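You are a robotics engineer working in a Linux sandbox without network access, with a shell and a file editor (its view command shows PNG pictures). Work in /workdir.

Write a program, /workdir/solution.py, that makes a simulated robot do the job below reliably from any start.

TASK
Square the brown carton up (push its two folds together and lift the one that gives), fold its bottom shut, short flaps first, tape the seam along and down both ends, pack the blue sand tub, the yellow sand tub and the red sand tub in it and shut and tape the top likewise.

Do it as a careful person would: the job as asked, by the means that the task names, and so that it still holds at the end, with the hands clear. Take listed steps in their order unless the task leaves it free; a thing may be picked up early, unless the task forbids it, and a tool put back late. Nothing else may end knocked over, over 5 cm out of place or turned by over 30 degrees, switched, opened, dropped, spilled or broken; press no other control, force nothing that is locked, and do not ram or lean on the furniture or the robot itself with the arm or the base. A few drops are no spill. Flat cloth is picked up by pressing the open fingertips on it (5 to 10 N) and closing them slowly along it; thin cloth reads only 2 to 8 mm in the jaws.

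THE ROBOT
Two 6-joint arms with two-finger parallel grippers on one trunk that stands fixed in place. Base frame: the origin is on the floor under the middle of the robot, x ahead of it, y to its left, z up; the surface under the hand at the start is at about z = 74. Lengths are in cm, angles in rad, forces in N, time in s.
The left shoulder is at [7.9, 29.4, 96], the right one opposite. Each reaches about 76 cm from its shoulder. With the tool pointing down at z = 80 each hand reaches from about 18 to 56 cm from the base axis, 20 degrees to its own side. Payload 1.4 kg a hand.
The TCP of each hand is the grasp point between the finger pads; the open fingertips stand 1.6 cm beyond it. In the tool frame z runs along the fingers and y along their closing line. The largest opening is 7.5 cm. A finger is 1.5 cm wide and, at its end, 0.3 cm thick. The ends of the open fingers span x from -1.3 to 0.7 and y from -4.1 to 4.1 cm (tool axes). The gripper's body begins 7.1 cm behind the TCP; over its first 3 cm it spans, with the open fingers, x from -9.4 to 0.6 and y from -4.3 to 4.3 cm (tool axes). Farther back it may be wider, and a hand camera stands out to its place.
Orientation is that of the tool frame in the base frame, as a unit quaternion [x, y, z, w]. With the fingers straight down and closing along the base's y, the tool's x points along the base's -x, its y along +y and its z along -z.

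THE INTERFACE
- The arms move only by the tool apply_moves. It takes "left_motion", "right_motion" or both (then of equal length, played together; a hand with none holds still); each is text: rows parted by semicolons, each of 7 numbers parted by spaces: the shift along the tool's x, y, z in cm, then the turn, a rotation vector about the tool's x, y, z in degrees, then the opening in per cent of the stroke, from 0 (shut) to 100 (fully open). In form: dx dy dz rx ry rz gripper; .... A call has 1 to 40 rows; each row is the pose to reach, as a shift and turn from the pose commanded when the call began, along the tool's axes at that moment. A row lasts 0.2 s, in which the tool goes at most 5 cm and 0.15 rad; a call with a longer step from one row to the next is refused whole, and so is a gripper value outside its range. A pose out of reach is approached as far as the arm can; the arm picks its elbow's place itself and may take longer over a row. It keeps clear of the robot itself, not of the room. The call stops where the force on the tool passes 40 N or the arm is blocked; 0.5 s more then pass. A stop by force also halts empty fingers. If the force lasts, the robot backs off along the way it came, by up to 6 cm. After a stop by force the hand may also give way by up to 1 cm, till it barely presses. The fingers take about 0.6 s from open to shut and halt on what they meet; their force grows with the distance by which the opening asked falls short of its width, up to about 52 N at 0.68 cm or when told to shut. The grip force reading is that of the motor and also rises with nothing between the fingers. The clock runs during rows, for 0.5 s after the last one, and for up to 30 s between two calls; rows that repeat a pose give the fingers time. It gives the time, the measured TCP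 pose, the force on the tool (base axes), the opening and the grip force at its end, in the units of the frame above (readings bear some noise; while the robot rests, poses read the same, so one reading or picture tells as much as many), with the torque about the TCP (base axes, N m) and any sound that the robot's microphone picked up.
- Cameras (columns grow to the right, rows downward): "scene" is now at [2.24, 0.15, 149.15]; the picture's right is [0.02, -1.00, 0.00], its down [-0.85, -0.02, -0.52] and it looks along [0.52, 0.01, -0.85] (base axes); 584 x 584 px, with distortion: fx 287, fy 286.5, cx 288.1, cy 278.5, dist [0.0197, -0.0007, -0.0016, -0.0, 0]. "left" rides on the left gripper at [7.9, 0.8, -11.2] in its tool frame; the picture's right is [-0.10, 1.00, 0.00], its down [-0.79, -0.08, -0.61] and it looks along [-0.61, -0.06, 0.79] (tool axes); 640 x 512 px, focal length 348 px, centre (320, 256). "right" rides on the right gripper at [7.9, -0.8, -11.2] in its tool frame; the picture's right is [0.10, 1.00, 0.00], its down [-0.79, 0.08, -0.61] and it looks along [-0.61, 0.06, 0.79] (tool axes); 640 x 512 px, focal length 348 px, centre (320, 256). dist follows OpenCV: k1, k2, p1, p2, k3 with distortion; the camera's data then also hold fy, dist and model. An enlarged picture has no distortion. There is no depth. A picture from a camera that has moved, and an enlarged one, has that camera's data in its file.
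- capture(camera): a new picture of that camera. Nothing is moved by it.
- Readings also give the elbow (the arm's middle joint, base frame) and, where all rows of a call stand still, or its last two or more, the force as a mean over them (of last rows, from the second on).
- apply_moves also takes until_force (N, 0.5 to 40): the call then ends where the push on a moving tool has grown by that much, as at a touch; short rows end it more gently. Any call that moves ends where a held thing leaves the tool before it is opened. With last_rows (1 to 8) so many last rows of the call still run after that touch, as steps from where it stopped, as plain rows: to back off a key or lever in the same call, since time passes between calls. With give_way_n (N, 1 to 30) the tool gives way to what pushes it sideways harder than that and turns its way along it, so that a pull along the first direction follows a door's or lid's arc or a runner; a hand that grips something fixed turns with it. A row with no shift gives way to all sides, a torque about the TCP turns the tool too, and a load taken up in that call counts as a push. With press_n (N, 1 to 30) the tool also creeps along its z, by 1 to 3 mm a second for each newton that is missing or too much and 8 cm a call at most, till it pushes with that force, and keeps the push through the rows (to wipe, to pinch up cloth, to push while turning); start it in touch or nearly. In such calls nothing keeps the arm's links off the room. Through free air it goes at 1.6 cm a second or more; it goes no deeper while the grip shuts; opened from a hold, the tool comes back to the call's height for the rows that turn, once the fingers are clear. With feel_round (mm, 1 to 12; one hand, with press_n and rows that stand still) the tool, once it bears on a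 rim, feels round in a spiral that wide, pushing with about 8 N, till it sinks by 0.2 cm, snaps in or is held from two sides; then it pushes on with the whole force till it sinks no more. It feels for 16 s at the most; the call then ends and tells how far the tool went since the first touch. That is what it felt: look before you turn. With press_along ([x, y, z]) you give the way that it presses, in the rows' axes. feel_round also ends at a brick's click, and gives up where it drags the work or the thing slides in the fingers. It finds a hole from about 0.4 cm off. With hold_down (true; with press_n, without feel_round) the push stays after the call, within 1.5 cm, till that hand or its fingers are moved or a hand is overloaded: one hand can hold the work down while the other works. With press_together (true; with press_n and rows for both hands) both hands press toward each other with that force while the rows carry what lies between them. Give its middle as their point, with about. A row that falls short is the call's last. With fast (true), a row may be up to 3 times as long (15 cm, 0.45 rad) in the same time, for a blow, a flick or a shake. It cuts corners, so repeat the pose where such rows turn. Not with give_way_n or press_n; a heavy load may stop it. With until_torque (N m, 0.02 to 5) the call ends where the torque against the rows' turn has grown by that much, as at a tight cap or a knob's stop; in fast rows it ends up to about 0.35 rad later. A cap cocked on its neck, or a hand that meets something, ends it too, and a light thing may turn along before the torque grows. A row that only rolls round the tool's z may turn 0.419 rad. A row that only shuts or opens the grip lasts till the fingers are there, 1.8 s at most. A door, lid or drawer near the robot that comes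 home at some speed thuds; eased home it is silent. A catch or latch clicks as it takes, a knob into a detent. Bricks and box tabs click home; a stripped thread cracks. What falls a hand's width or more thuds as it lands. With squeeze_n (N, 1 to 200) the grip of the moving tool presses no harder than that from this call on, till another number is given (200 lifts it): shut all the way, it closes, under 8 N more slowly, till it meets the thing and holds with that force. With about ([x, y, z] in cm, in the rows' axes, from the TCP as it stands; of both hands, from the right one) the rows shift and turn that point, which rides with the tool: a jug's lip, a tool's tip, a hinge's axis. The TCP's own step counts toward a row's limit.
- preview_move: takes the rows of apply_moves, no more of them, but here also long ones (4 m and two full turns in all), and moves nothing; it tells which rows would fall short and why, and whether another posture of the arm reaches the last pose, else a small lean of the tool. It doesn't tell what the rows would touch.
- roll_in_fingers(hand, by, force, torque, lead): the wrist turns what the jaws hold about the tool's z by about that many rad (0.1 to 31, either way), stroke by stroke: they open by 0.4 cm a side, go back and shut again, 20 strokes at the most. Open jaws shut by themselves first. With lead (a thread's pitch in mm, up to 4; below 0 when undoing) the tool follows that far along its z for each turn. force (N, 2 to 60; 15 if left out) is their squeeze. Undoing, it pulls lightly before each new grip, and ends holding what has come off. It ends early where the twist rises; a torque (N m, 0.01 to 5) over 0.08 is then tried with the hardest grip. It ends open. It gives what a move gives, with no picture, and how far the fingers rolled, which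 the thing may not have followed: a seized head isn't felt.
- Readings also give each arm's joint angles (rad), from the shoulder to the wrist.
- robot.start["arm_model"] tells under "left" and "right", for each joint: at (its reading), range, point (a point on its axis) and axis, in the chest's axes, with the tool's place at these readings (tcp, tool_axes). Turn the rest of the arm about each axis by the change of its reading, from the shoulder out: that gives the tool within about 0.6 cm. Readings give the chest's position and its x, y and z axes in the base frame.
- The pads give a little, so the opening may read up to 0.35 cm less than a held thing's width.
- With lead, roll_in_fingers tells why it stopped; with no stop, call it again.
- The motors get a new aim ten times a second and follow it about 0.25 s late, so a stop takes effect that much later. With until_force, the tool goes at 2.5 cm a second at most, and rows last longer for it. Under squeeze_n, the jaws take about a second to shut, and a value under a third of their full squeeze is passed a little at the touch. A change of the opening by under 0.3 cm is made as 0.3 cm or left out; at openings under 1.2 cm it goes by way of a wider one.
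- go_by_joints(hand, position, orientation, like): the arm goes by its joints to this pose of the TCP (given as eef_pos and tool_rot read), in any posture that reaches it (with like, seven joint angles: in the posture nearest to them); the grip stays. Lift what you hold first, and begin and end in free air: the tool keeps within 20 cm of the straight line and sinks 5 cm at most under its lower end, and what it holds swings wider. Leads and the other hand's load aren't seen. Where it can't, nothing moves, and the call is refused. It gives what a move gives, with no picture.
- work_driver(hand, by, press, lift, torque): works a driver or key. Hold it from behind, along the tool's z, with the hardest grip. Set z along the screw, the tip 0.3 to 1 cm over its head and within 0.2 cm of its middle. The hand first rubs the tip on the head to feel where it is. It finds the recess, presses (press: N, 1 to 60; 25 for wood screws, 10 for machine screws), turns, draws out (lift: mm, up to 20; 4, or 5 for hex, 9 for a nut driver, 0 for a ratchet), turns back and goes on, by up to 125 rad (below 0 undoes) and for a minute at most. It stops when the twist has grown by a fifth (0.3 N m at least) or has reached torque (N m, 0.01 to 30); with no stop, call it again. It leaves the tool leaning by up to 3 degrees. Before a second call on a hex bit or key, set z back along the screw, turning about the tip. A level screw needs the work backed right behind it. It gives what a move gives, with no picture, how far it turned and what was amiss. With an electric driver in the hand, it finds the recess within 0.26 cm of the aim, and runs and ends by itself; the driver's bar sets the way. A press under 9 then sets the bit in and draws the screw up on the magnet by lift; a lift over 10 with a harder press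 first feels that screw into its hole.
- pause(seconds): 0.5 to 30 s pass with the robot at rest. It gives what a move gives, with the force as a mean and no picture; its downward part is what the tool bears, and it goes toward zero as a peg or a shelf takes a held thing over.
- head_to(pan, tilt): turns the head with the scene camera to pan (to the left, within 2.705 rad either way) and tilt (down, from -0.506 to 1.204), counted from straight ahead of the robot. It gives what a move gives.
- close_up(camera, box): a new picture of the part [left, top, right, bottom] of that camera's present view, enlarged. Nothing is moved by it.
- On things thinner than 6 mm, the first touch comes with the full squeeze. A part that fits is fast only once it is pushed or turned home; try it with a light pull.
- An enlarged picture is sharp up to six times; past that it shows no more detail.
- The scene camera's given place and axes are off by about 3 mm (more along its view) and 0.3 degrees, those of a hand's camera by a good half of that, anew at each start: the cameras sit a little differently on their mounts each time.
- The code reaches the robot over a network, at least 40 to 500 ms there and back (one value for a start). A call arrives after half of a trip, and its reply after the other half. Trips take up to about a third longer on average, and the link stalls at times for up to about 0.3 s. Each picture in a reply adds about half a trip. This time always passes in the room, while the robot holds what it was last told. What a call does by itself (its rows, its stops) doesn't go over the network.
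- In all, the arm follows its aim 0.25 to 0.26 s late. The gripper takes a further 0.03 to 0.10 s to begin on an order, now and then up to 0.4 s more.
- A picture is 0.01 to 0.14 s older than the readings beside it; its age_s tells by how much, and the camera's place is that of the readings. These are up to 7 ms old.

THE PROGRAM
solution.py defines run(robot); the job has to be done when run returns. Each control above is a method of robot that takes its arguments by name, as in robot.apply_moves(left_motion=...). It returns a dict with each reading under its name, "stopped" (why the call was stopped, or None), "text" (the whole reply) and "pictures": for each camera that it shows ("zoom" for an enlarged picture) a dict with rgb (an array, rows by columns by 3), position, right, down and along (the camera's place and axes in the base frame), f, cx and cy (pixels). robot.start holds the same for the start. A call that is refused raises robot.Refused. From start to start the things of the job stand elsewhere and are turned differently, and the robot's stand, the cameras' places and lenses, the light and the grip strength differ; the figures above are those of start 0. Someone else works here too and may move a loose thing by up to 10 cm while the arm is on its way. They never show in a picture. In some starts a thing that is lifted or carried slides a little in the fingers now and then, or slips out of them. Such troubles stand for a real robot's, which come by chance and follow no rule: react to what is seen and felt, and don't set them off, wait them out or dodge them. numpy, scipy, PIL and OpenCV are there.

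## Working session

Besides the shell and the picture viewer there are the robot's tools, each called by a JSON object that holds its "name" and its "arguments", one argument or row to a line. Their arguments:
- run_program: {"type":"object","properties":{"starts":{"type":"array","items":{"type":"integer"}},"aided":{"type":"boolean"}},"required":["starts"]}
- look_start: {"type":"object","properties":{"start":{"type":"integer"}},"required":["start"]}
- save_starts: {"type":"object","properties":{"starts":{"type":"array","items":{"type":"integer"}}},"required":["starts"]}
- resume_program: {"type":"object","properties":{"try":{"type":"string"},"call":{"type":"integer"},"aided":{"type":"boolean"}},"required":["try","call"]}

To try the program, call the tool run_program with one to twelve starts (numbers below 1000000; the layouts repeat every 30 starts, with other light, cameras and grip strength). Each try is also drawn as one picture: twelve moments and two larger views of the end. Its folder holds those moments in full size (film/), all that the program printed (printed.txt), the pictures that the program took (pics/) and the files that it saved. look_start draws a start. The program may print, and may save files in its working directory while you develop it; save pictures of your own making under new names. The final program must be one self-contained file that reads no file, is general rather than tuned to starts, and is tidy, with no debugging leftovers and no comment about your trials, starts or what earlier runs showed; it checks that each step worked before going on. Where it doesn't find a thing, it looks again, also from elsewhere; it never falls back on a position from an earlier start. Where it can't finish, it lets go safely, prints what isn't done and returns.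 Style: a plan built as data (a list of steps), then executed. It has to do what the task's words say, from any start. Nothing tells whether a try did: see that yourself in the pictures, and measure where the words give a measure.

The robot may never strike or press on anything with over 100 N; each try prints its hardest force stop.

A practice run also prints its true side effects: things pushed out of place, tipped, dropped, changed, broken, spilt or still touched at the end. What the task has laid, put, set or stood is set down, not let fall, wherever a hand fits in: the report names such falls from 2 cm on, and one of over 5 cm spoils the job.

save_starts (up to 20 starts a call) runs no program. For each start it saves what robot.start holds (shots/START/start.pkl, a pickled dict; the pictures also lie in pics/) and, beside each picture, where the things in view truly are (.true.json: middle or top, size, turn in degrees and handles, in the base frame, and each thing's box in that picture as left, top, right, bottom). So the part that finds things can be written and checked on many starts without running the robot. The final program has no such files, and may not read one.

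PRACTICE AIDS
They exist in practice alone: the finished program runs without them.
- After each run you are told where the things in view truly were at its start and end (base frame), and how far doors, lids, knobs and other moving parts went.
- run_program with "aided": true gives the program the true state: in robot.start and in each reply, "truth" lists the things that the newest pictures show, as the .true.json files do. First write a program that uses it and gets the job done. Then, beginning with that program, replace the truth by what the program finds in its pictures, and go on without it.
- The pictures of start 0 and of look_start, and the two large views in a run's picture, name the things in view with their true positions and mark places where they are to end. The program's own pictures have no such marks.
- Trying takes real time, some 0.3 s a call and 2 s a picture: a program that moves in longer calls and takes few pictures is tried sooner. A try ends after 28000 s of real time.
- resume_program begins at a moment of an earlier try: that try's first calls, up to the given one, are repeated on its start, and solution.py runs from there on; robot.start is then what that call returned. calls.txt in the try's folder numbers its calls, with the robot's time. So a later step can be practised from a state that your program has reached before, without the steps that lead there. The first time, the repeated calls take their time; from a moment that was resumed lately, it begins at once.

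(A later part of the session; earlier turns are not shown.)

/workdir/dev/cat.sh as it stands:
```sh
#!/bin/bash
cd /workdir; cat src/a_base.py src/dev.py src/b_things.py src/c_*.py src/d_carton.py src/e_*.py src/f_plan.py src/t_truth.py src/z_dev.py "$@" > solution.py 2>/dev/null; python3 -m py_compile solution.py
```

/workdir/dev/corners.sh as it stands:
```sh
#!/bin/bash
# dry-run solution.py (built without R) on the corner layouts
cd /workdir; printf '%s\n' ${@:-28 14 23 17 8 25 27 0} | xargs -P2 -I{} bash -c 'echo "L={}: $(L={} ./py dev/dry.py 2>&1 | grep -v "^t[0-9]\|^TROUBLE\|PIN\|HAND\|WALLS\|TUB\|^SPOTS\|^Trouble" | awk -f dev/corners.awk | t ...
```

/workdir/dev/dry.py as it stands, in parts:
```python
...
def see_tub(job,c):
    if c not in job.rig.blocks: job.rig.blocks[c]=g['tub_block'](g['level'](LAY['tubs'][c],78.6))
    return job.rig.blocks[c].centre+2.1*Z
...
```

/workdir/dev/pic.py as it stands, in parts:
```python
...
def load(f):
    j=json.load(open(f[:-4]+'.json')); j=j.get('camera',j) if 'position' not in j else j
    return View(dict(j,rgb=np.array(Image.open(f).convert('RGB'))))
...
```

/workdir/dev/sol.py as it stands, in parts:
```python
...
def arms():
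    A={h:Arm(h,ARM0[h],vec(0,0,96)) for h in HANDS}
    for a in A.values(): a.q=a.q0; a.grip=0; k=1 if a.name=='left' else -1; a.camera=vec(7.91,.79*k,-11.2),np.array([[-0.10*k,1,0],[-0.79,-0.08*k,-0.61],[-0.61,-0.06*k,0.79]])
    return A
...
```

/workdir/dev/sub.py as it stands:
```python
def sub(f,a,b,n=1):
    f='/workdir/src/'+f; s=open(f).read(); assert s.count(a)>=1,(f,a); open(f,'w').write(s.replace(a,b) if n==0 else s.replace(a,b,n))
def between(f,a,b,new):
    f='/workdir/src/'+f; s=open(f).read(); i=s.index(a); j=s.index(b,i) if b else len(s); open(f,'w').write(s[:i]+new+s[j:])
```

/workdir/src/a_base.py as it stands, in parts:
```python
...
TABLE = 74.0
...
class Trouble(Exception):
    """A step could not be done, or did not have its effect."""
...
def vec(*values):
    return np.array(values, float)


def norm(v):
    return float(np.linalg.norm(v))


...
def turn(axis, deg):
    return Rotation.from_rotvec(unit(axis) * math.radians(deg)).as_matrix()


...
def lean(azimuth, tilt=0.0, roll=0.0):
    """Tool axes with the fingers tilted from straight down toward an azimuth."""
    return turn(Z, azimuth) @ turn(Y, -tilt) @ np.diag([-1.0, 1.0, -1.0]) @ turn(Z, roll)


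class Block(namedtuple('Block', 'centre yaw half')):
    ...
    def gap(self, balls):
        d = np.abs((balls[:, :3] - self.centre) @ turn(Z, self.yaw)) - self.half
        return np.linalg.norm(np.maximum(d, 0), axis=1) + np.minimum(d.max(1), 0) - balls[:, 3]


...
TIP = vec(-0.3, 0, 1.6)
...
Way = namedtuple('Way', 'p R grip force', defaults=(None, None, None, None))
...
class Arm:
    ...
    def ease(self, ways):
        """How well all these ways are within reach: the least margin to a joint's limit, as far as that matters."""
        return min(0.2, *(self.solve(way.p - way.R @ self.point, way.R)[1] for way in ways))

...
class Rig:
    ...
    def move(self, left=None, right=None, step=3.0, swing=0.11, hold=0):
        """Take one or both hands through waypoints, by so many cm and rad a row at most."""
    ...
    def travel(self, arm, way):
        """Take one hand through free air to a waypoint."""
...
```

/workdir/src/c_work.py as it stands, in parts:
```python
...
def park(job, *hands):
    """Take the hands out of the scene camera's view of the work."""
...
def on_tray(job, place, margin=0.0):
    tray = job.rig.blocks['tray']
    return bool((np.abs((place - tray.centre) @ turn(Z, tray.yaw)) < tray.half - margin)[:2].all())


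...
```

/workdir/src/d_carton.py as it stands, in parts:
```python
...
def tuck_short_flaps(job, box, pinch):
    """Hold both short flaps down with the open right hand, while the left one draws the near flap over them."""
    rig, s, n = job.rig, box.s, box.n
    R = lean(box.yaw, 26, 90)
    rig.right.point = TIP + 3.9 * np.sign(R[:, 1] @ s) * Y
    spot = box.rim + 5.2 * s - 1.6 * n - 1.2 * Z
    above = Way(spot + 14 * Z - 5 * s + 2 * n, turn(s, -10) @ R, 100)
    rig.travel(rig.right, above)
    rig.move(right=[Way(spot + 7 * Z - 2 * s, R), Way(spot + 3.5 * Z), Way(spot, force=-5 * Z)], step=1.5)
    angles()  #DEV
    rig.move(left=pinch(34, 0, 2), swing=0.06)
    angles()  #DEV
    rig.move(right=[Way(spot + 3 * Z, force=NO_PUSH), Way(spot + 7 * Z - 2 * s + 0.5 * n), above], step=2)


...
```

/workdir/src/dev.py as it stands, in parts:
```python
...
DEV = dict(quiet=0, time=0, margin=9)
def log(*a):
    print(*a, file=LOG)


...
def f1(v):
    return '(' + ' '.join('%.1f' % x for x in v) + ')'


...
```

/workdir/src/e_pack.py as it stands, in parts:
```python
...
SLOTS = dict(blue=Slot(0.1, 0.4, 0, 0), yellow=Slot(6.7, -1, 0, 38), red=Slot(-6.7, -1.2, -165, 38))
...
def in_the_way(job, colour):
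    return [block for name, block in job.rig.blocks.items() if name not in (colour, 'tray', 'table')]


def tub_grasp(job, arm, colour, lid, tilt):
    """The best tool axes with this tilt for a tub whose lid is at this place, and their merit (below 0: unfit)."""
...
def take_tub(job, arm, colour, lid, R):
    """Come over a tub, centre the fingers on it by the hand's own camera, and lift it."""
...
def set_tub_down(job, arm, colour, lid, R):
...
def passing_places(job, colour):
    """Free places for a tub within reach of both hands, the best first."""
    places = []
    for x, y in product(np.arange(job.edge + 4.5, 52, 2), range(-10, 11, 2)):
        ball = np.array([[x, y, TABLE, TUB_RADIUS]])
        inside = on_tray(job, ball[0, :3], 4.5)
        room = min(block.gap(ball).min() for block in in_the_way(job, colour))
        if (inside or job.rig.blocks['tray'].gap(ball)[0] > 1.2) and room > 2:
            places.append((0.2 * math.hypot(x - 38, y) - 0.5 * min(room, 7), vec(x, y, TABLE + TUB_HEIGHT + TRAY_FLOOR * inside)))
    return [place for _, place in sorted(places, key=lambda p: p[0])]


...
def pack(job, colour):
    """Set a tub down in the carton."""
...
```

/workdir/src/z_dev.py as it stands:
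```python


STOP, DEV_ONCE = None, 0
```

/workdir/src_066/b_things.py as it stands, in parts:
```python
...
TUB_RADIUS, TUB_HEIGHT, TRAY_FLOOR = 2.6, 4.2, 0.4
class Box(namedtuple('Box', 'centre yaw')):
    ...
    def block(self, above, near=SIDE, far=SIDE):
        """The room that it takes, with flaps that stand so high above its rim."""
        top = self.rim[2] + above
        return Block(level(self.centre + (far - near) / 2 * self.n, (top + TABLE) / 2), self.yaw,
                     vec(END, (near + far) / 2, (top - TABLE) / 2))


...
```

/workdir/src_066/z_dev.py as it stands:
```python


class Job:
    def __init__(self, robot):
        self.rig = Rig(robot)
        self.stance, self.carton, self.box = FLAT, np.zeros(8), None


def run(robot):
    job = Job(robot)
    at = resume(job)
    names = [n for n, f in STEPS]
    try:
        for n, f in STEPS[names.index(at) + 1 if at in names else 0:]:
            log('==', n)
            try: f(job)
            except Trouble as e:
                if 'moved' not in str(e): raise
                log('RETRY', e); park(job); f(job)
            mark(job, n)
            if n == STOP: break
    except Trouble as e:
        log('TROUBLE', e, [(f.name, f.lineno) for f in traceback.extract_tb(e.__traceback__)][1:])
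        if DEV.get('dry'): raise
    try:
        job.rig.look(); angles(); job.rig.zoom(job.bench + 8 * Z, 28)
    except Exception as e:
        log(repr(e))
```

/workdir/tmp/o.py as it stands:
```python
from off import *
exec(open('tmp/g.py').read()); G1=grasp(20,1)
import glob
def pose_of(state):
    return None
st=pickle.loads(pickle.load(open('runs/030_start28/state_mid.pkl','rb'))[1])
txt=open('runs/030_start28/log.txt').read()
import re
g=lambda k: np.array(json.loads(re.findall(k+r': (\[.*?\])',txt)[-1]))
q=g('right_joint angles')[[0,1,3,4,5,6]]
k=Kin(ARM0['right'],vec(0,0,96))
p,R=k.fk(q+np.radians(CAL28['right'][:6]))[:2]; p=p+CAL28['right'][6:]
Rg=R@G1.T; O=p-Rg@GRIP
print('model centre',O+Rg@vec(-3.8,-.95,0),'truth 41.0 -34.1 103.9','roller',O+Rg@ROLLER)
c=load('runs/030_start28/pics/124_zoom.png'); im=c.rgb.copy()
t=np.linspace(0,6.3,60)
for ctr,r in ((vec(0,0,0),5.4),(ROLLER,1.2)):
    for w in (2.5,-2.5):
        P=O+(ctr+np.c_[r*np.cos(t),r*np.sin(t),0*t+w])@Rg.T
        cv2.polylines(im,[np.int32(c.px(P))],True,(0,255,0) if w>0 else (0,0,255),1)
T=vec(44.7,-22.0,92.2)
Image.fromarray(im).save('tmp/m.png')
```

```bash
cd /workdir && cat dev/dry.py dev/corners.awk; dev/cat.sh; time dev/corners.sh 2 17
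```

```text
import sys,os,pickle,time,traceback
import numpy as np
from scipy.spatial.transform import Rotation as Rot
os.makedirs('/tmp/dry',exist_ok=True); os.chdir('/tmp/dry')
g={'__name__':'lib'}; exec(compile(open('/workdir/solution.py').read(),'solution.py','exec'),g)
HANDS=g['HANDS']; vec=g['vec']; Z=g['Z']; Box=g['Box']
class Fake:
    class Refused(Exception): pass
    def __init__(s):
        s.start=pickle.load(open('/workdir/shots/28/start.pkl','rb'))
        s.now=dict(s.start); s.now['stopped']=None; s.now['text']=''
        s.kin={h:g['Arm'](h,s.start['arm_model'][h],vec(0,0,96)) for h in HANDS}
        s.q={h:s.kin[h].q0.copy() for h in HANDS}
        s.cmd={h:s.kin[h].chain(s.q[h])[:2] for h in HANDS}
        s.gap=99; s.rows={h:[] for h in HANDS}; s.true={}
    def put(s,h,p,R,q):
        s.q[h]=q; s.cmd[h]=(p,R); s.now[h+'_eef_pos']=p; s.now[h+'_tool_rot']=Rot.from_matrix(R).as_quat(); s.now[h+'_joint angles']=np.insert(q,2,0)
    def apply_moves(s,**k):
        rows={h:[np.array(r.split(),float) for r in k[h+'_motion'].split(';')] for h in HANDS if h+'_motion' in k}
        base=dict(s.cmd); n=len(next(iter(rows.values()))); arms=g['DEV']['rig'].arms; worst=99
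        for i in range(n):
            for h in rows:
                r=rows[h][i]; p0,R0=base[h]; prev=s.cmd[h]
                p=p0+R0@r[:3]; R=R0@Rot.from_rotvec(np.radians(r[3:6])).as_matrix()
                assert np.linalg.norm(p-prev[0])<=5.001 and np.linalg.norm(g['rotvec'](prev[1].T@R))<=.1501,'step'
                s.put(h,p,R,s.kin[h].ik(p,R,s.q[h])[0]); s.now[h+'_width']=round(max(r[6]*.075,g['DEV'].get('width',{}).get(h,0)),2)
            if s.rows:
                for h in rows: s.true[h]=s.rows[h].pop(0) if s.rows[h] else (print("   DIVIDED",h) or s.true[h])
            a,b=[arms[h].balls(s.true.get(h,s.q[h])) for h in HANDS]
            Dm=np.linalg.norm(a[:,None,:3]-b[None,:,:3],axis=2)-a[:,None,3]-b[None,:,3]
            if Dm.min()<worst: worst=Dm.min(); pair=tuple(int(t) for t in np.unravel_index(Dm.argmin(),Dm.shape))
        for h in rows:
            p,R=s.kin[h].chain(s.true[h])[:2]; s.now[h+'_eef_pos']=p; s.now[h+'_tool_rot']=Rot.from_matrix(R).as_quat(); s.now[h+'_joint angles']=np.insert(s.true[h],2,0)
        if worst<3: print('   arms gap %.1f'%worst,'%d/%d'%pair)
        s.gap=min(s.gap,worst)
        s.now['time']+=n*.2+.5
        return dict(s.now,text='')
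    def pause(s,seconds): s.now['time']+=seconds; return dict(s.now)
    def capture(s,camera): return dict(s.now,pictures={camera:s.start['pictures'][camera]})
    def close_up(s,camera,box): return dict(s.now,pictures={'zoom':s.start['pictures'][camera]})
    def head_to(s,**k): return dict(s.now)
r=Fake()
dr=g['dev_row']
ALL=[]
g['dev_row']=lambda a,q,m:(dr(a,q,m),r.rows[a.name].append(q),ALL.append((a.name,q,a.point)))
if 'RESUME' in g:
    st=pickle.loads(g['RESUME'])
    for h in HANDS:
        a=st['arms'][h]; r.put(h,*a['command'],r.kin[h].ik(*a['command'],a['q'])[0])
    r.start=dict(r.now,pictures=r.start['pictures'])
LAY=pickle.load(open('/workdir/dev/layouts.pkl','rb'))[int(os.environ.get('L',28))]
D=vec(*LAY['d'],0); Block=g['Block']
def see_table(job):
    job.edge=35+D[0]; job.right_end=-85; job.table=np.zeros(3)
    job.rig.blocks['table']=Block(vec(job.edge+50,0,64),0,vec(50,120,10)); job.rig.blocks['boards']=Block(vec(job.edge+58,0,74),0,vec(20,120,60))
def see_tray(job): job.rig.blocks['tray']=Block(vec(*LAY['tray'][:2],74),LAY['tray'][2],vec(9.5,9.5,1.2))
def see_box(job,stances=(),scan=()):
    if job.box is None: job.expect(box=Box(vec(*LAY['flat'][:2],74),LAY['flat'][2]+180))
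    return job.box
GUN=[float(x) for x in os.environ.get('GUN','%f,%f,0'%(65+D[0],-54+D[1])).split(',')]
def see_gun(job):
    job.gun=job.gun or g['Gun'](vec(*GUN[:2],76.9),GUN[2]); job.rig.blocks['gun']=g['gun_block'](job.gun); return job.gun
def see_tub(job,c):
    if c not in job.rig.blocks: job.rig.blocks[c]=g['tub_block'](g['level'](LAY['tubs'][c],78.6))
    return job.rig.blocks[c].centre+2.1*Z
def feel(rig,arm,place):
    rig.move(**{arm.name:g['Way'](place-Z)}); return place[2]
g['Rig'].feel=feel; g['Rig'].heard=lambda s:'rip snap'
def see_roller(job):
    seam=g['Seam'](job); job.rig.travel(seam.arm,seam.way(-5.5,-2)); T=g['TAPING']; g['hold_gun'](job,T._replace(axes=g['turn'](g['Y'],float(os.environ.get('SAG',0)))@T.axes))
class Col:
    def __init__(s,v,t): s.red=s.blue=s.yellow=s.light=np.zeros((9,9))
g['View'].sample=lambda s,im,P:np.tile((np.abs(np.arange(41)-20)<6)*1.,(5,1))
def widths(f,hand,w):
    def h(job,*a):
        k=hand or a[0].name; g['DEV']['width']={k:w}
        try: return f(job,*a)
        finally: g['DEV']['width']={}
    return h
def mark(j,n):
    print('   margin %.2f'%g['DEV']['margin'],g['DEV']['margin_q'] if g['DEV']['margin']<.12 else ''); g['DEV'].update(margin=9); return n==g['STOP']
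g.update(see_table=see_table,see_tray=see_tray,see_box=see_box,see_gun=see_gun,see_tub=see_tub,confirm_box=lambda job:0,see_roller=see_roller,Colours=Col,fit_arm=lambda *a:9,
  find_lid=lambda v,m,z,x,y:vec(np.mean(x),np.mean(y),z),angles=lambda:0,mark=mark,glance=lambda *a:(g['DEV']['rig'].scene,Col(0,0),0),
  pinch_board=widths(g['pinch_board'],None,.2),take_tub=widths(g['take_tub'],None,5),take_gun=widths(g['take_gun'],'right',2.2))
g['PLAN'][:]=[st._replace(check=None) for st in g['PLAN']]
if not os.environ.get('CAL'): g['PLAN'][1:3]=[st._replace(action=lambda *a:0) for st in g['PLAN'][1:3]]
if 'Seam' in g:
    real=g['Seam'].roller
    def roller(m):
        a,u=real(m); F=m.arm.force; fs=F@m.s; E=2*g['END']
        if fs>2: return (-1.2,u) if u<.4 else (1.0,1.2)
        if F[2]<-2: return (a,1.2) if a<E+.4 else (E+1.2,-1.5)
        if fs<-2: return E+1.2,u
        return a,u
    g['Seam'].roller=roller
g['DEV']['dry']=True
t=time.time()
try: g['run'](r); print('DRY OK arms gap %.1f'%r.gap,'time',round(r.now['time']),'cpu %.1f'%(time.time()-t))
except Exception as e: print('DRY FAIL',repr(e),[(f.name,f.lineno) for f in traceback.extract_tb(e.__traceback__)][1:])
pickle.dump(ALL,open('/tmp/dry/rows.pkl','wb'))
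/^==/{n=$2;g=99;next}
/arms gap/&&!/DRY/{if($3<g)g=$3;next}
/margin/{if($2<0.15||g<2.6){$1="";printf "[%s]%s%s, ",n,$0,(g<2.6?"/"g:"")};next}
/direct|packed|pass |extras|share 1 /{next}
{print}
L=17: [6] 0.31/2.3, [7] 0.18/1.7,    DIVIDED right [16] 0.35/2.3, 
L=2: [6] 0.30/2.3, [7] 0.27/1.7,    DIVIDED right [16] 0.35/2.3, [20] 0.35/1.7, UNREACHABLE travel right [ 50.8 -20.2  97.2] [-0.02  1.25  0.3   1.54  1.09 -0.27] -0.182 DRY FAIL RuntimeError(Trouble('the right hand cannot reach its place')) [('run', 2065), ('attempt', 2047), ('dev_trouble', 530)] 
real	0m13.028s
user	0m20.796s
sys	0m0.202s
```

```bash
cd /workdir && L=17 ./py dev/dry.py 2>&1 | tail -15 | cut -c1-300
```

```text
   arms gap 2.3 7/11
t465 r (52.9 -15.8 94.1) e(0.0 0.0 -0.0) w0.0 
   arms gap 2.3 7/9
t465 r (54.1 -15.6 90.3) e(0.0 0.0 -0.0) w0.0 
t469 l (38.2 -17.1 89.4) e(0.0 0.0 -0.0) F(-3.7 -0.8 -2.6)lag(-2.9 0.1 -3.1) w0.0 r (59.9 -14.2 89.7) e(0.0 0.0 -0.0) F(4.1 0.9 -2.9)lag(1.6 -0.2 -0.3) w0.0 
t472 l (40.8 -16.6 90.4) e(0.0 0.0 -0.0) w0.0 r (52.9 -15.8 94.1) e(0.0 0.0 -0.0) w0.0 
t473 l (39.7 -16.8 95.3) e(0.0 0.0 -0.0) w3.8 
t480 l (22.0 42.0 97.0) e(0.0 0.0 -0.0) w3.8 
t485 r (20.0 -50.0 97.0) e(0.0 0.0 -0.0) w0.0 
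   margin 0.35 
== 17 pack the blue tub
   direct blue -1
Trouble with "pack the blue tub": there is no place to pass the blue tub.
TROUBLE there is no place to pass the blue tub [('pack', 1672), ('pass_tub', 1654)]
DRY FAIL RuntimeError(Trouble('there is no place to pass the blue tub')) [('run', 2065), ('attempt', 2047), ('dev_trouble', 530)]
```

```bash
cd /workdir && ./py -c "
import pickle,numpy as np
L=pickle.load(open('dev/layouts.pkl','rb'))
for k in (range(30)):
    l=L[k]; print(k,l['d'],np.round(l['flat'],0),np.round(l['tray'],0),{c:np.round(v[:2],0).tolist() for c,v in l['tubs'].items()})
"; L=17 ./py dev/dry.py 2>&1 | grep SPOTS
```

```text
0 [-5, 5] [ 41. -14. -98.] [ 51.  16. -88.] {'blue': [46.0, 21.0], 'yellow': [50.0, 12.0], 'red': [56.0, 20.0]}
1 [0, 0] [ 46. -19. -78.] [ 53.   9. -89.] {'blue': [49.0, 14.0], 'yellow': [52.0, 5.0], 'red': [58.0, 12.0]}
2 [5, 0] [ 56. -16. -90.] [  52.   10. -107.] {'blue': [50.0, 16.0], 'yellow': [50.0, 6.0], 'red': [58.0, 12.0]}
3 [0, 0] [ 52. -16. -90.] [ 52.  10. -77.] {'blue': [47.0, 14.0], 'yellow': [52.0, 6.0], 'red': [57.0, 14.0]}
4 [0, 0] [ 47. -16. -82.] [ 56.   9. -93.] {'blue': [52.0, 14.0], 'yellow': [54.0, 4.0], 'red': [61.0, 12.0]}
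5 [-5, 10] [ 43.  -6. -90.] [  51.   18. -104.] {'blue': [48.0, 24.0], 'yellow': [48.0, 14.0], 'red': [56.0, 20.0]}
6 [0, 0] [ 46. -20. -61.] [ 52.  10. -95.] {'blue': [49.0, 15.0], 'yellow': [51.0, 6.0], 'red': [58.0, 13.0]}
7 [-5, 0] [ 46. -16. -90.] [ 54.  10. -80.] {'blue': [49.0, 14.0], 'yellow': [53.0, 5.0], 'red': [58.0, 14.0]}
8 [5, 5] [ 56. -11. -90.] [ 58.  14. -90.] {'blue': [51.0, 21.0], 'yellow': [55.0, 12.0], 'red': [60.0, 20.0]}
9 [0, -5] [ 46. -23. -98.] [ 54.   4. -89.] {'blue': [49.0, 8.0], 'yellow': [52.0, -1.0], 'red': [58.0, 7.0]}
10 [-5, 5] [ 41. -15. -96.] [ 48.  16. -81.] {'blue': [43.0, 20.0], 'yellow': [48.0, 12.0], 'red': [52.0, 20.0]}
11 [0, -5] [ 52. -21. -90.] [ 53.   5. -77.] {'blue': [48.0, 8.0], 'yellow': [53.0, -0.0], 'red': [57.0, 9.0]}
12 [-5, 5] [  44.  -16. -103.] [ 48.  16. -85.] {'blue': [43.0, 20.0], 'yellow': [47.0, 11.0], 'red': [52.0, 19.0]}
13 [0, 0] [ 52. -16. -90.] [ 53.  10. -76.] {'blue': [48.0, 14.0], 'yellow': [53.0, 5.0], 'red': [57.0, 14.0]}
14 [0, -10] [ 52. -26. -90.] [ 54.  -1. -90.] {'blue': [50.0, 4.0], 'yellow': [52.0, -6.0], 'red': [58.0, 2.0]}
15 [0, -5] [ 48. -22. -70.] [ 53.   5. -92.] {'blue': [49.0, 9.0], 'yellow': [51.0, -0.0], 'red': [58.0, 7.0]}
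16 [0, 0] [ 52. -16. -90.] [  53.    9. -107.] {'blue': [50.0, 14.0], 'yellow': [50.0, 4.0], 'red': [59.0, 10.0]}
17 [5, -5] [ 56. -21. -90.] [ 55.   4. -69.] {'blue': [50.0, 7.0], 'yellow': [56.0, -1.0], 'red': [59.0, 8.0]}
18 [0, 0] [ 52. -16. -90.] [ 52.  11. -80.] {'blue': [47.0, 14.0], 'yellow': [51.0, 6.0], 'red': [56.0, 14.0]}
19 [5, 5] [ 51. -15. -86.] [  57.   13. -101.] {'blue': [54.0, 19.0], 'yellow': [55.0, 9.0], 'red': [63.0, 15.0]}
20 [5, 0] [ 52. -20. -73.] [ 54.   9. -91.] {'blue': [50.0, 14.0], 'yellow': [53.0, 4.0], 'red': [59.0, 12.0]}
21 [0, 0] [ 47. -15. -92.] [ 50.  10. -97.] {'blue': [47.0, 15.0], 'yellow': [49.0, 6.0], 'red': [56.0, 13.0]}
22 [0, 5] [ 48. -11. -76.] [ 51.  13. -92.] {'blue': [47.0, 18.0], 'yellow': [49.0, 9.0], 'red': [56.0, 16.0]}
23 [-5, -10] [ 41. -26. -85.] [ 53.  -0. -94.] {'blue': [49.0, 5.0], 'yellow': [51.0, -5.0], 'red': [58.0, 2.0]}
24 [0, 0] [ 49. -17. -94.] [ 54.   9. -84.] {'blue': [49.0, 13.0], 'yellow': [53.0, 4.0], 'red': [58.0, 12.0]}
25 [-5, 10] [ 46.  -6. -90.] [ 48.  19. -90.] {'blue': [44.0, 24.0], 'yellow': [47.0, 14.0], 'red': [54.0, 22.0]}
26 [0, 0] [ 52. -16. -90.] [  54.    9. -103.] {'blue': [51.0, 14.0], 'yellow': [51.0, 4.0], 'red': [59.0, 10.0]}
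27 [0, 10] [ 52.  -7. -89.] [  53.   20. -111.] {'blue': [51.0, 26.0], 'yellow': [50.0, 16.0], 'red': [58.0, 21.0]}
28 [0, 0] [ 52. -16. -90.] [ 54.   9. -90.] {'blue': [50.0, 14.0], 'yellow': [52.0, 4.0], 'red': [58.0, 12.0]}
29 [0, 0] [ 52. -16. -90.] [ 54.   9. -90.] {'blue': [50.0, 14.0], 'yellow': [52.0, 4.0], 'red': [58.0, 12.0]}
SPOTS 40.0 -85 (57.0 -20.8 74.0) (50.5 -21.0 74.0) (51.0 -23.2 74.0)
```

```bash
cd /workdir && cat > tmp/e.py <<'E'
from sub import *
sub('e_pack.py',"np.arange(job.edge + 4.5, 52, 2)","np.arange(job.edge + 3.5, 52, 2)")
between('d_carton.py',"    R = lean(box.yaw, 26, 90)\n","    rig.move(right=[Way(spot + 7 * Z - 2 * s, R)","""    R = lean(box.yaw, 26, 90)
    rig.right.point = TIP + 3.9 * np.sign(R[:, 1] @ s) * Y
    spot = box.rim + 5.2 * s - 1.6 * n - 1.2 * Z
    above = Way(spot + 14 * Z - 5 * s + 2 * n, turn(s, -10) @ R, 100)
    for h in (14,13,12):
      for da in (5,6,7):
        log(h,da,[round(rig.right.ease([Way(spot + h * Z - da * s + 2 * n, turn(s, -f) @ R, 100)]),2) for f in (10,15,20,25,30)])
    log([[round(rig.right.ease([Way(spot + h * Z - da * s, turn(s, -f) @ R, 100)]),2) for f in (0,5,10,15)] for h,da in ((7,2),(3.5,0),(0,0))])
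    rig.travel(rig.right, above)
""")
E
cat dev/sub.py; cp src/d_carton.py /tmp/d_carton.bak; ./py tmp/e.py; dev/cat.sh; for L in 2 8 17 28; do L=$L ./py dev/dry.py 2>&1 | sed -n '/^== 21/,$p' | grep -v '^t[0-9]' | head -14 | cut -c1-200; done
```

```text
def sub(f,a,b,n=1):
    f='/workdir/src/'+f; s=open(f).read(); assert s.count(a)>=1,(f,a); open(f,'w').write(s.replace(a,b) if n==0 else s.replace(a,b,n))
def between(f,a,b,new):
    f='/workdir/src/'+f; s=open(f).read(); i=s.index(a); j=s.index(b,i) if b else len(s); open(f,'w').write(s[:i]+new+s[j:])
== 21 fold the near top flap
14 5 [np.float64(-0.18), np.float64(0.05), 0.2, 0.2, 0.2]
14 6 [np.float64(-0.18), np.float64(0.01), 0.2, 0.2, 0.2]
14 7 [np.float64(-0.65), np.float64(-0.05), np.float64(0.19), 0.2, 0.2]
13 5 [np.float64(-0.02), np.float64(0.11), 0.2, 0.2, 0.2]
13 6 [np.float64(-0.48), np.float64(0.08), 0.2, 0.2, 0.2]
13 7 [np.float64(-0.48), np.float64(0.04), 0.2, 0.2, 0.2]
12 5 [np.float64(-0.11), np.float64(0.17), 0.2, 0.2, 0.2]
12 6 [np.float64(-0.17), np.float64(0.13), 0.2, 0.2, 0.2]
12 7 [np.float64(-0.42), np.float64(0.1), 0.2, 0.2, 0.2]
[[np.float64(0.03), 0.2, 0.2, 0.2], [0.2, 0.2, 0.2, 0.2], [0.2, 0.2, 0.2, 0.2]]
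UNREACHABLE travel right [ 50.8 -20.2  97.2] [-0.02  1.25  0.3   1.54  1.09 -0.27] -0.182
Trouble with "fold the near top flap": the right hand cannot reach its place.
TROUBLE the right hand cannot reach its place [('fold_long_flap', 1456), ('tuck_short_flaps', 1433), ('travel', 439)]
== 21 fold the near top flap
14 5 [np.float64(-0.18), np.float64(0.05), 0.2, 0.2, 0.2]
14 6 [np.float64(-0.18), np.float64(0.01), 0.2, 0.2, 0.2]
14 7 [np.float64(-0.65), np.float64(-0.05), np.float64(0.19), 0.2, 0.2]
13 5 [np.float64(-0.02), np.float64(0.11), 0.2, 0.2, 0.2]
13 6 [np.float64(-0.48), np.float64(0.08), 0.2, 0.2, 0.2]
13 7 [np.float64(-0.48), np.float64(0.04), 0.2, 0.2, 0.2]
12 5 [np.float64(-0.11), np.float64(0.17), 0.2, 0.2, 0.2]
12 6 [np.float64(-0.17), np.float64(0.13), 0.2, 0.2, 0.2]
12 7 [np.float64(-0.42), np.float64(0.1), 0.2, 0.2, 0.2]
[[np.float64(0.03), 0.2, 0.2, 0.2], [0.2, 0.2, 0.2, 0.2], [0.2, 0.2, 0.2, 0.2]]
UNREACHABLE travel right [ 50.8 -20.2  97.2] [-0.02  1.25  0.3   1.54  1.09 -0.27] -0.182
Trouble with "fold the near top flap": the right hand cannot reach its place.
TROUBLE the right hand cannot reach its place [('fold_long_flap', 1456), ('tuck_short_flaps', 1433), ('travel', 439)]
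== 21 fold the near top flap
14 5 [np.float64(-0.13), np.float64(0.04), 0.2, 0.2, 0.2]
14 6 [np.float64(-0.21), np.float64(0.0), 0.2, 0.2, 0.2]
14 7 [np.float64(-0.67), np.float64(-0.07), np.float64(0.18), 0.2, 0.2]
13 5 [np.float64(-0.08), np.float64(0.1), 0.2, 0.2, 0.2]
13 6 [np.float64(-0.14), np.float64(0.07), 0.2, 0.2, 0.2]
13 7 [np.float64(-0.52), np.float64(0.02), 0.2, 0.2, 0.2]
12 5 [np.float64(-0.13), np.float64(0.16), 0.2, 0.2, 0.2]
12 6 [np.float64(-0.18), np.float64(0.12), 0.2, 0.2, 0.2]
12 7 [np.float64(-0.48), np.float64(0.09), 0.2, 0.2, 0.2]
[[np.float64(0.02), np.float64(0.2), 0.2, 0.2], [0.2, 0.2, 0.2, 0.2], [0.2, 0.2, 0.2, 0.2]]
UNREACHABLE travel right [ 50.8 -20.7  97.2] [-0.03  1.04  0.36  1.54  1.09 -0.29] -0.133
Trouble with "fold the near top flap": the right hand cannot reach its place.
TROUBLE the right hand cannot reach its place [('fold_long_flap', 1456), ('tuck_short_flaps', 1433), ('travel', 439)]
== 21 fold the near top flap
14 5 [0.2, 0.2, 0.2, 0.2, 0.2]
14 6 [np.float64(0.19), 0.2, 0.2, 0.2, 0.2]
14 7 [np.float64(0.17), 0.2, 0.2, 0.2, 0.2]
13 5 [0.2, 0.2, 0.2, 0.2, 0.2]
13 6 [0.2, 0.2, 0.2, 0.2, 0.2]
13 7 [0.2, 0.2, 0.2, 0.2, 0.2]
12 5 [0.2, 0.2, 0.2, 0.2, 0.2]
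12 6 [0.2, 0.2, 0.2, 0.2, 0.2]
12 7 [0.2, 0.2, 0.2, 0.2, 0.2]
[[0.2, 0.2, 0.2, 0.2], [0.2, 0.2, 0.2, 0.2], [0.2, 0.2, 0.2, 0.2]]
   margin 0.21 
== 22 fold the far top flap
   margin 0.12 ('l', [0.73, 1.02, 1.99, -1.42, 1.1, -1.48], '(46.4 -11.4 85.1)')
```

```bash
cd /workdir && cp /tmp/d_carton.bak src/d_carton.py && cat > tmp/e.py <<'E'
from sub import *
sub('d_carton.py',"turn(s, -10) @ R, 100)","turn(s, -20) @ R, 100)")
sub('d_carton.py',"rig.move(right=[Way(spot + 7 * Z - 2 * s, R), Way(spot + 3.5 * Z), Way(spot, force=-5 * Z)], step=1.5)","rig.move(right=[between, Way(spot + 3.5 * Z, R), Way(spot, force=-5 * Z)], step=1.5)")
sub('d_carton.py',"    rig.travel(rig.right, above)\n","    between = Way(spot + 7 * Z - 2 * s + 0.5 * n, turn(s, -4) @ R)\n    rig.travel(rig.right, above)\n")
sub('d_carton.py',"Way(spot + 7 * Z - 2 * s + 0.5 * n), above]","between, above]")
E
./py tmp/e.py; dev/cat.sh; dev/corners.sh 2 17 8 19 20 11 9 15
```

```text
L=2: [6] 0.30/2.3, [7] 0.27/1.7,    DIVIDED right [16] 0.35/2.3, [20] 0.35/1.7,    DIVIDED right DRY OK arms gap 1.7 time 916 cpu 10.4 
L=17: [6] 0.31/2.3, [7] 0.18/1.7,    DIVIDED right [16] 0.35/2.3, [20] 0.35/1.7, [21] 0.14,    DIVIDED right DRY OK arms gap 1.7 time 892 cpu 11.1 
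L=19: [6] 0.30/2.3, [7] 0.27/1.7,    DIVIDED right [16] 0.35/2.3, [20] 0.35/1.7, DRY OK arms gap 1.7 time 920 cpu 11.5 
L=8: [6] 0.30/2.3, [7] 0.27/1.7,    DIVIDED right [16] 0.35/2.3, [20] 0.35/1.7, DRY OK arms gap 1.7 time 943 cpu 12.6 
L=20: [6] 0.30/2.3, [7] 0.27/1.7,    DIVIDED right [16] 0.35/2.3, 
L=11: [7] 0.35/1.7,    DIVIDED right [20] 0.35/1.7, [22] 0.12 ('l', [0.73, 1.02, 1.99, -1.42, 1.1, -1.48], '(46.4 -11.4 85.1)'), DRY OK arms gap 1.7 time 874 cpu 9.0 
L=9: [7] 0.35/1.7,    DIVIDED right [20] 0.35/1.7, [22] 0.12 ('l', [0.73, 1.02, 1.99, -1.42, 1.1, -1.48], '(46.4 -11.4 85.1)'), DRY OK arms gap 1.7 time 929 cpu 10.0 
L=15: [7] 0.35/1.7,    DIVIDED right [20] 0.35/1.7, [22] 0.12 ('l', [0.73, 1.02, 1.99, -1.42, 1.1, -1.48], '(46.4 -11.4 85.1)'), DRY OK arms gap 1.7 time 903 cpu 9.0 
```

```bash
cd /workdir && cat > tmp/e.py <<'E'
from sub import *
between('e_pack.py',"def passing_places","def pack(job",'''def passing_places(job, colour, tilt):
    """Free places for a tub that the right hand may reach with this tilt: the best few on either side of the carton."""
    places = []
    for x, y in product(np.arange(job.edge + 3.5, 52, 2), range(-46, 11, 2)):
        ball = np.array([[x, y, TABLE, TUB_RADIUS]])
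        inside = on_tray(job, ball[0, :3], 4.5)
        room = min(block.gap(ball).min() for block in in_the_way(job, colour))
        far = norm((ball[0, :3] - job.rig.right.points[0])[:2])
        if (inside or job.rig.blocks['tray'].gap(ball)[0] > 1.2) and room > 2 and far < 49 + 0.35 * tilt:
            places.append((0.2 * math.hypot(x - 38, y) - 0.5 * min(room, 7), vec(x, y, TABLE + TUB_HEIGHT + TRAY_FLOOR * inside)))
    places = [place for _, place in sorted(places, key=lambda p: p[0])]
    return [p for p in places if p[1] > job.box.centre[1]][:10] + [p for p in places if p[1] < job.box.centre[1]][:10]


def best_pass(job, colour, takes, onward_tilt):
    """Which hand takes a tub and how, and where and how it puts it down, for the right hand to take it with this tilt."""
    best, choice = 0.5, None
    for place in passing_places(job, colour, onward_tilt):
        onward = tub_grasp(job, job.rig.right, colour, place, onward_tilt)[1]
        for arm, tilt, take, merit in takes:
            if min(onward, merit) > best:
                put, other = tub_grasp(job, arm, colour, place, tilt)
                if other > best:
                    best, choice = min(onward, merit, other), (arm, take, place, put)
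        if best > 1.5:
            break
    return choice


def pass_tub(job, colour, lid):
    """Put a tub where the right hand can take it with the tilt for its slot, or else where it can take it at all."""
    takes = [(arm, tilt, *tub_grasp(job, arm, colour, lid, tilt)) for arm in job.rig.arms.values() for tilt in (20, 35, 5, 50)]
    choice = best_pass(job, colour, takes, SLOTS[colour].tilt) or best_pass(job, colour, takes, 35)
    if not choice:
        raise Trouble('there is no place to pass the %s tub' % colour)
    arm, take, place, put = choice
    log('   pass', colour, arm.name, f1(lid), f1(place))  #DEV
    take_tub(job, arm, colour, lid, take)
    set_tub_down(job, arm, colour, place, put)
    park(job, arm.name)


def fetch_tub(job, colour):
    """Get a tub into the right hand, with the tilt for its slot."""
    for _ in range(3):
        lid = see_tub(job, colour)
        R, merit = tub_grasp(job, job.rig.right, colour, lid, SLOTS[colour].tilt)
        log('   direct', colour, merit)  #DEV
        if merit > 0.4:
            return take_tub(job, job.rig.right, colour, lid, R)
        pass_tub(job, colour, lid)
    raise Trouble('the right hand cannot take the %s tub' % colour)


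''')
between('e_pack.py',"    lid = see_tub(job, colour)\n    R, merit = tub_grasp(job, arm, colour, lid, slot.tilt)","\n    def inside","    fetch_tub(job, colour)\n")
E
./py tmp/e.py; dev/cat.sh; for L in 20 17 28 27; do L=$L ./py dev/dry.py 2>&1 | grep 'direct\|pass \|DRY' | tr '\n' ';' | cut -c1-600; echo; done
```

```text
   direct blue -1;   pass blue right (49.9 13.5 78.6) (43.5 -40.0 78.2);   direct blue 1.5759878195146746;   direct yellow 3;   direct red -1;   pass red left (58.8 11.7 78.6) (49.5 4.0 78.6);   direct red 3;DRY OK arms gap 1.7 time 930 cpu 13.8;

   direct blue -1;   pass blue right (49.8 7.0 78.6) (43.5 -40.0 78.2);   direct blue 2.2303195653769285;   direct yellow 1.5040979508289098;   direct red -1;   pass red left (58.8 8.5 78.6) (49.5 6.0 78.6);   direct red 3;DRY OK arms gap 1.7 time 899 cpu 13.2;

   direct blue -1;   pass blue left (49.5 13.7 78.6) (38.5 0.0 78.2);   direct blue 2.0161138844718165;   direct yellow 3;   direct red -1;   pass red left (58.5 12.0 78.6) (38.5 0.0 78.2);   direct red 3;DRY OK arms gap 1.7 time 924 cpu 12.4;

   direct blue -1;   pass blue left (50.7 25.7 78.6) (38.5 2.0 78.2);   direct blue 1.3814415578616661;   direct yellow 1.6836816496651348;   direct red -1;   pass red left (58.5 21.0 78.6) (38.5 4.0 78.2);   direct red 3;DRY OK arms gap 1.7 time 887 cpu 20.3;
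```

```bash
cd /workdir && echo 'DEV_ONCE = 1' > tmp/o.py && dev/cat.sh tmp/o.py
```

```text
(no output)
```

{"name": "run_program", "arguments": {
  "starts": [28,5],
  "aided": true
}}

```text
start 28: the program ran to its end; ended at 501 s after 223 calls; force stops 0; side effects: none; picture: runs/067_start28/film.png
truly, at the start (base frame, cm): brown carton middle [51.5, -16.0, 74.2], turned -90.0 degrees; blue sand tub middle [49.5, 13.7, 76.5], turned -109.0 degrees; brown carton inside top [47.0, -16.0, 81.8], turned -90.0 degrees; yellow sand tub middle [52.3, 4.3, 76.5], turned -71.0 degrees; red sand tub middle [58.5, 12.0, 76.5], turned -102.0 degrees; brown carton left bottom flap middle [43.0, -12.5, 74.8], turned to 0.0 degrees (shut 90.0, open 0.0); brown carton front bottom flap middle [42.6, -16.0, 74.2], turned to 0.0 degrees (shut 90.0, open 0.0); brown carton back bottom flap middle [42.6, -31.0, 75.1], turned to 0.0 degrees (shut 90.0, open 0.0); brown carton left wall middle [51.5, -12.5, 74.8], turned to 2.0 degrees (shut 90.0, open 0.0); brown carton back wall middle [51.5, -31.0, 75.1], turned to 178.0 degrees (shut 90.0, open 0.0); brown carton left top flap middle [60.0, -12.5, 74.8], turned to 0.0 degrees (shut 90.0, open 0.0); brown carton front top flap middle [60.4, -16.0, 74.2], turned to 0.0 degrees (shut 90.0, open 0.0); folded yellow t-shirt middle [51.8, 35.8, 77.1], turned -89.0 degrees; folded yellow t-shirt middle [52.9, 35.1, 75.0], turned -91.0 degrees; brown carton back top flap middle [60.4, -31.0, 75.1], turned to 0.0 degrees (shut 90.0, open 0.0); order tray middle [53.5, 9.0, 74.6], turned -90.0 degrees
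truly, at the end (base frame, cm): brown carton middle [52.7, -19.6, 86.6], turned -52.0 degrees; blue sand tub middle [49.5, 13.7, 76.5], turned -109.0 degrees; yellow sand tub middle [52.3, 4.3, 76.5], turned -71.0 degrees; red sand tub middle [58.5, 12.0, 76.5], turned -102.0 degrees; folded yellow t-shirt middle [51.8, 35.8, 77.1], turned -89.0 degrees; folded yellow t-shirt middle [52.9, 35.1, 75.0], turned -91.0 degrees; red tape gun middle [56.1, -54.0, 76.9], turned 5.0 degrees
truly, parts that move: brown carton left bottom flap turns from 90 (shut) to 0 (open) degrees: 0 at the start, 0 to 144.8 on the way, 88.8 at the end; brown carton front bottom flap turns from 90 (shut) to 0 (open) degrees: 0 at the start, -35.6 to 79.8 on the way, 45.9 at the end; brown carton back bottom flap turns from 90 (shut) to 0 (open) degrees: 0 at the start, -19.3 to 53.8 on the way, 34.7 at the end; brown carton left wall turns from 90 (shut) to 0 (open) degrees: 2 at the start, 2 to 135 on the way, 92.4 at the end; brown carton back wall turns from 90 (shut) to 0 (open) degrees: 178 at the start, 45 to 178 on the way, 87.6 at the end; brown carton left top flap turns from 90 (shut) to 0 (open) degrees: 0 at the start, 0 to 1.4 on the way, 1.4 at the end; brown carton front top flap turns from 90 (shut) to 0 (open) degrees: 0 at the start, -1.9 to 8.4 on the way, 4.1 at the end; brown carton back top flap turns from 90 (shut) to 0 (open) degrees: 0 at the start, -0.7 to 4.2 on the way, 1.1 at the end

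start 5: the program ran to its end; ended at 207 s after 115 calls; force stops 0; side effects: none; picture: runs/067_start5/film.png
truly, at the start (base frame, cm): brown carton middle [42.8, -6.4, 74.2], turned -90.0 degrees; blue sand tub middle [47.8, 23.9, 76.5], turned -122.0 degrees; brown carton inside top [38.3, -6.4, 81.8], turned -90.0 degrees; yellow sand tub middle [48.4, 14.1, 76.5], turned -85.0 degrees; red sand tub middle [56.2, 20.2, 76.5], turned -116.0 degrees; brown carton left bottom flap middle [34.3, -2.9, 74.8], turned to 0.0 degrees (shut 90.0, open 0.0); brown carton front bottom flap middle [33.9, -6.4, 74.2], turned to 0.0 degrees (shut 90.0, open 0.0); brown carton back bottom flap middle [34.0, -21.4, 75.1], turned to 0.0 degrees (shut 90.0, open 0.0); brown carton left wall middle [42.8, -2.9, 74.8], turned to 2.0 degrees (shut 90.0, open 0.0); brown carton back wall middle [42.9, -21.4, 75.1], turned to 178.0 degrees (shut 90.0, open 0.0); brown carton left top flap middle [51.3, -2.8, 74.8], turned to 0.0 degrees (shut 90.0, open 0.0); brown carton front top flap middle [51.7, -6.3, 74.2], turned to 0.0 degrees (shut 90.0, open 0.0); order tray middle [50.6, 18.4, 74.6], turned -104.0 degrees; brown carton back top flap middle [51.7, -21.3, 75.1], turned to 0.0 degrees (shut 90.0, open 0.0); folded yellow t-shirt middle [46.8, 45.8, 77.1], turned -89.0 degrees; folded yellow t-shirt middle [47.9, 45.1, 75.0], turned -91.0 degrees
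truly, at the end (base frame, cm): brown carton middle [49.8, -5.4, 74.2], turned -82.0 degrees; blue sand tub middle [47.8, 23.9, 76.5], turned -122.0 degrees; brown carton inside top [45.3, -6.0, 81.8], turned -82.0 degrees; yellow sand tub middle [48.4, 14.1, 76.5], turned -85.0 degrees; red sand tub middle [56.2, 20.2, 76.5], turned -116.0 degrees; folded yellow t-shirt middle [46.8, 45.8, 77.1], turned -89.0 degrees; folded yellow t-shirt middle [47.9, 45.1, 75.0], turned -91.0 degrees; tea towel middle [47.7, -63.9, 76.1], its own corners [[36.5, -64.5, 74.1], [45.6, -68.7, 74.1], [60.5, -66.2, 74.1], [46.2, -66.6, 79.9]], 20% lying open; brown carton right bottom flap middle [43.9, -24.9, 74.4], turned to 0.0 degrees (shut 90.0, open 0.0); order tray middle [50.6, 18.4, 74.6], turned -104.0 degrees; brown carton back bottom flap middle [43.0, -21.4, 75.1], turned to 0.0 degrees (shut 90.0, open 0.0)
truly, parts that move: brown carton left bottom flap turns from 90 (shut) to 0 (open) degrees: 0 at the start, 0 to 0 on the way, 0 at the end; brown carton front bottom flap turns from 90 (shut) to 0 (open) degrees: 0 at the start, 0 to 0.1 on the way, 0.1 at the end; brown carton back bottom flap turns from 90 (shut) to 0 (open) degrees: 0 at the start, 0 to 0 on the way, 0 at the end; brown carton left wall turns from 90 (shut) to 0 (open) degrees: 2 at the start, 2 to 2 on the way, 2 at the end; brown carton back wall turns from 90 (shut) to 0 (open) degrees: 178 at the start, 178 to 178 on the way, 178 at the end; brown carton left top flap turns from 90 (shut) to 0 (open) degrees: 0 at the start, 0 to 0 on the way, 0 at the end; brown carton front top flap turns from 90 (shut) to 0 (open) degrees: 0 at the start, 0 to 0 on the way, 0 at the end; brown carton back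 top flap turns from 90 (shut) to 0 (open) degrees: 0 at the start, 0 to 0 on the way, 0 at the end
```

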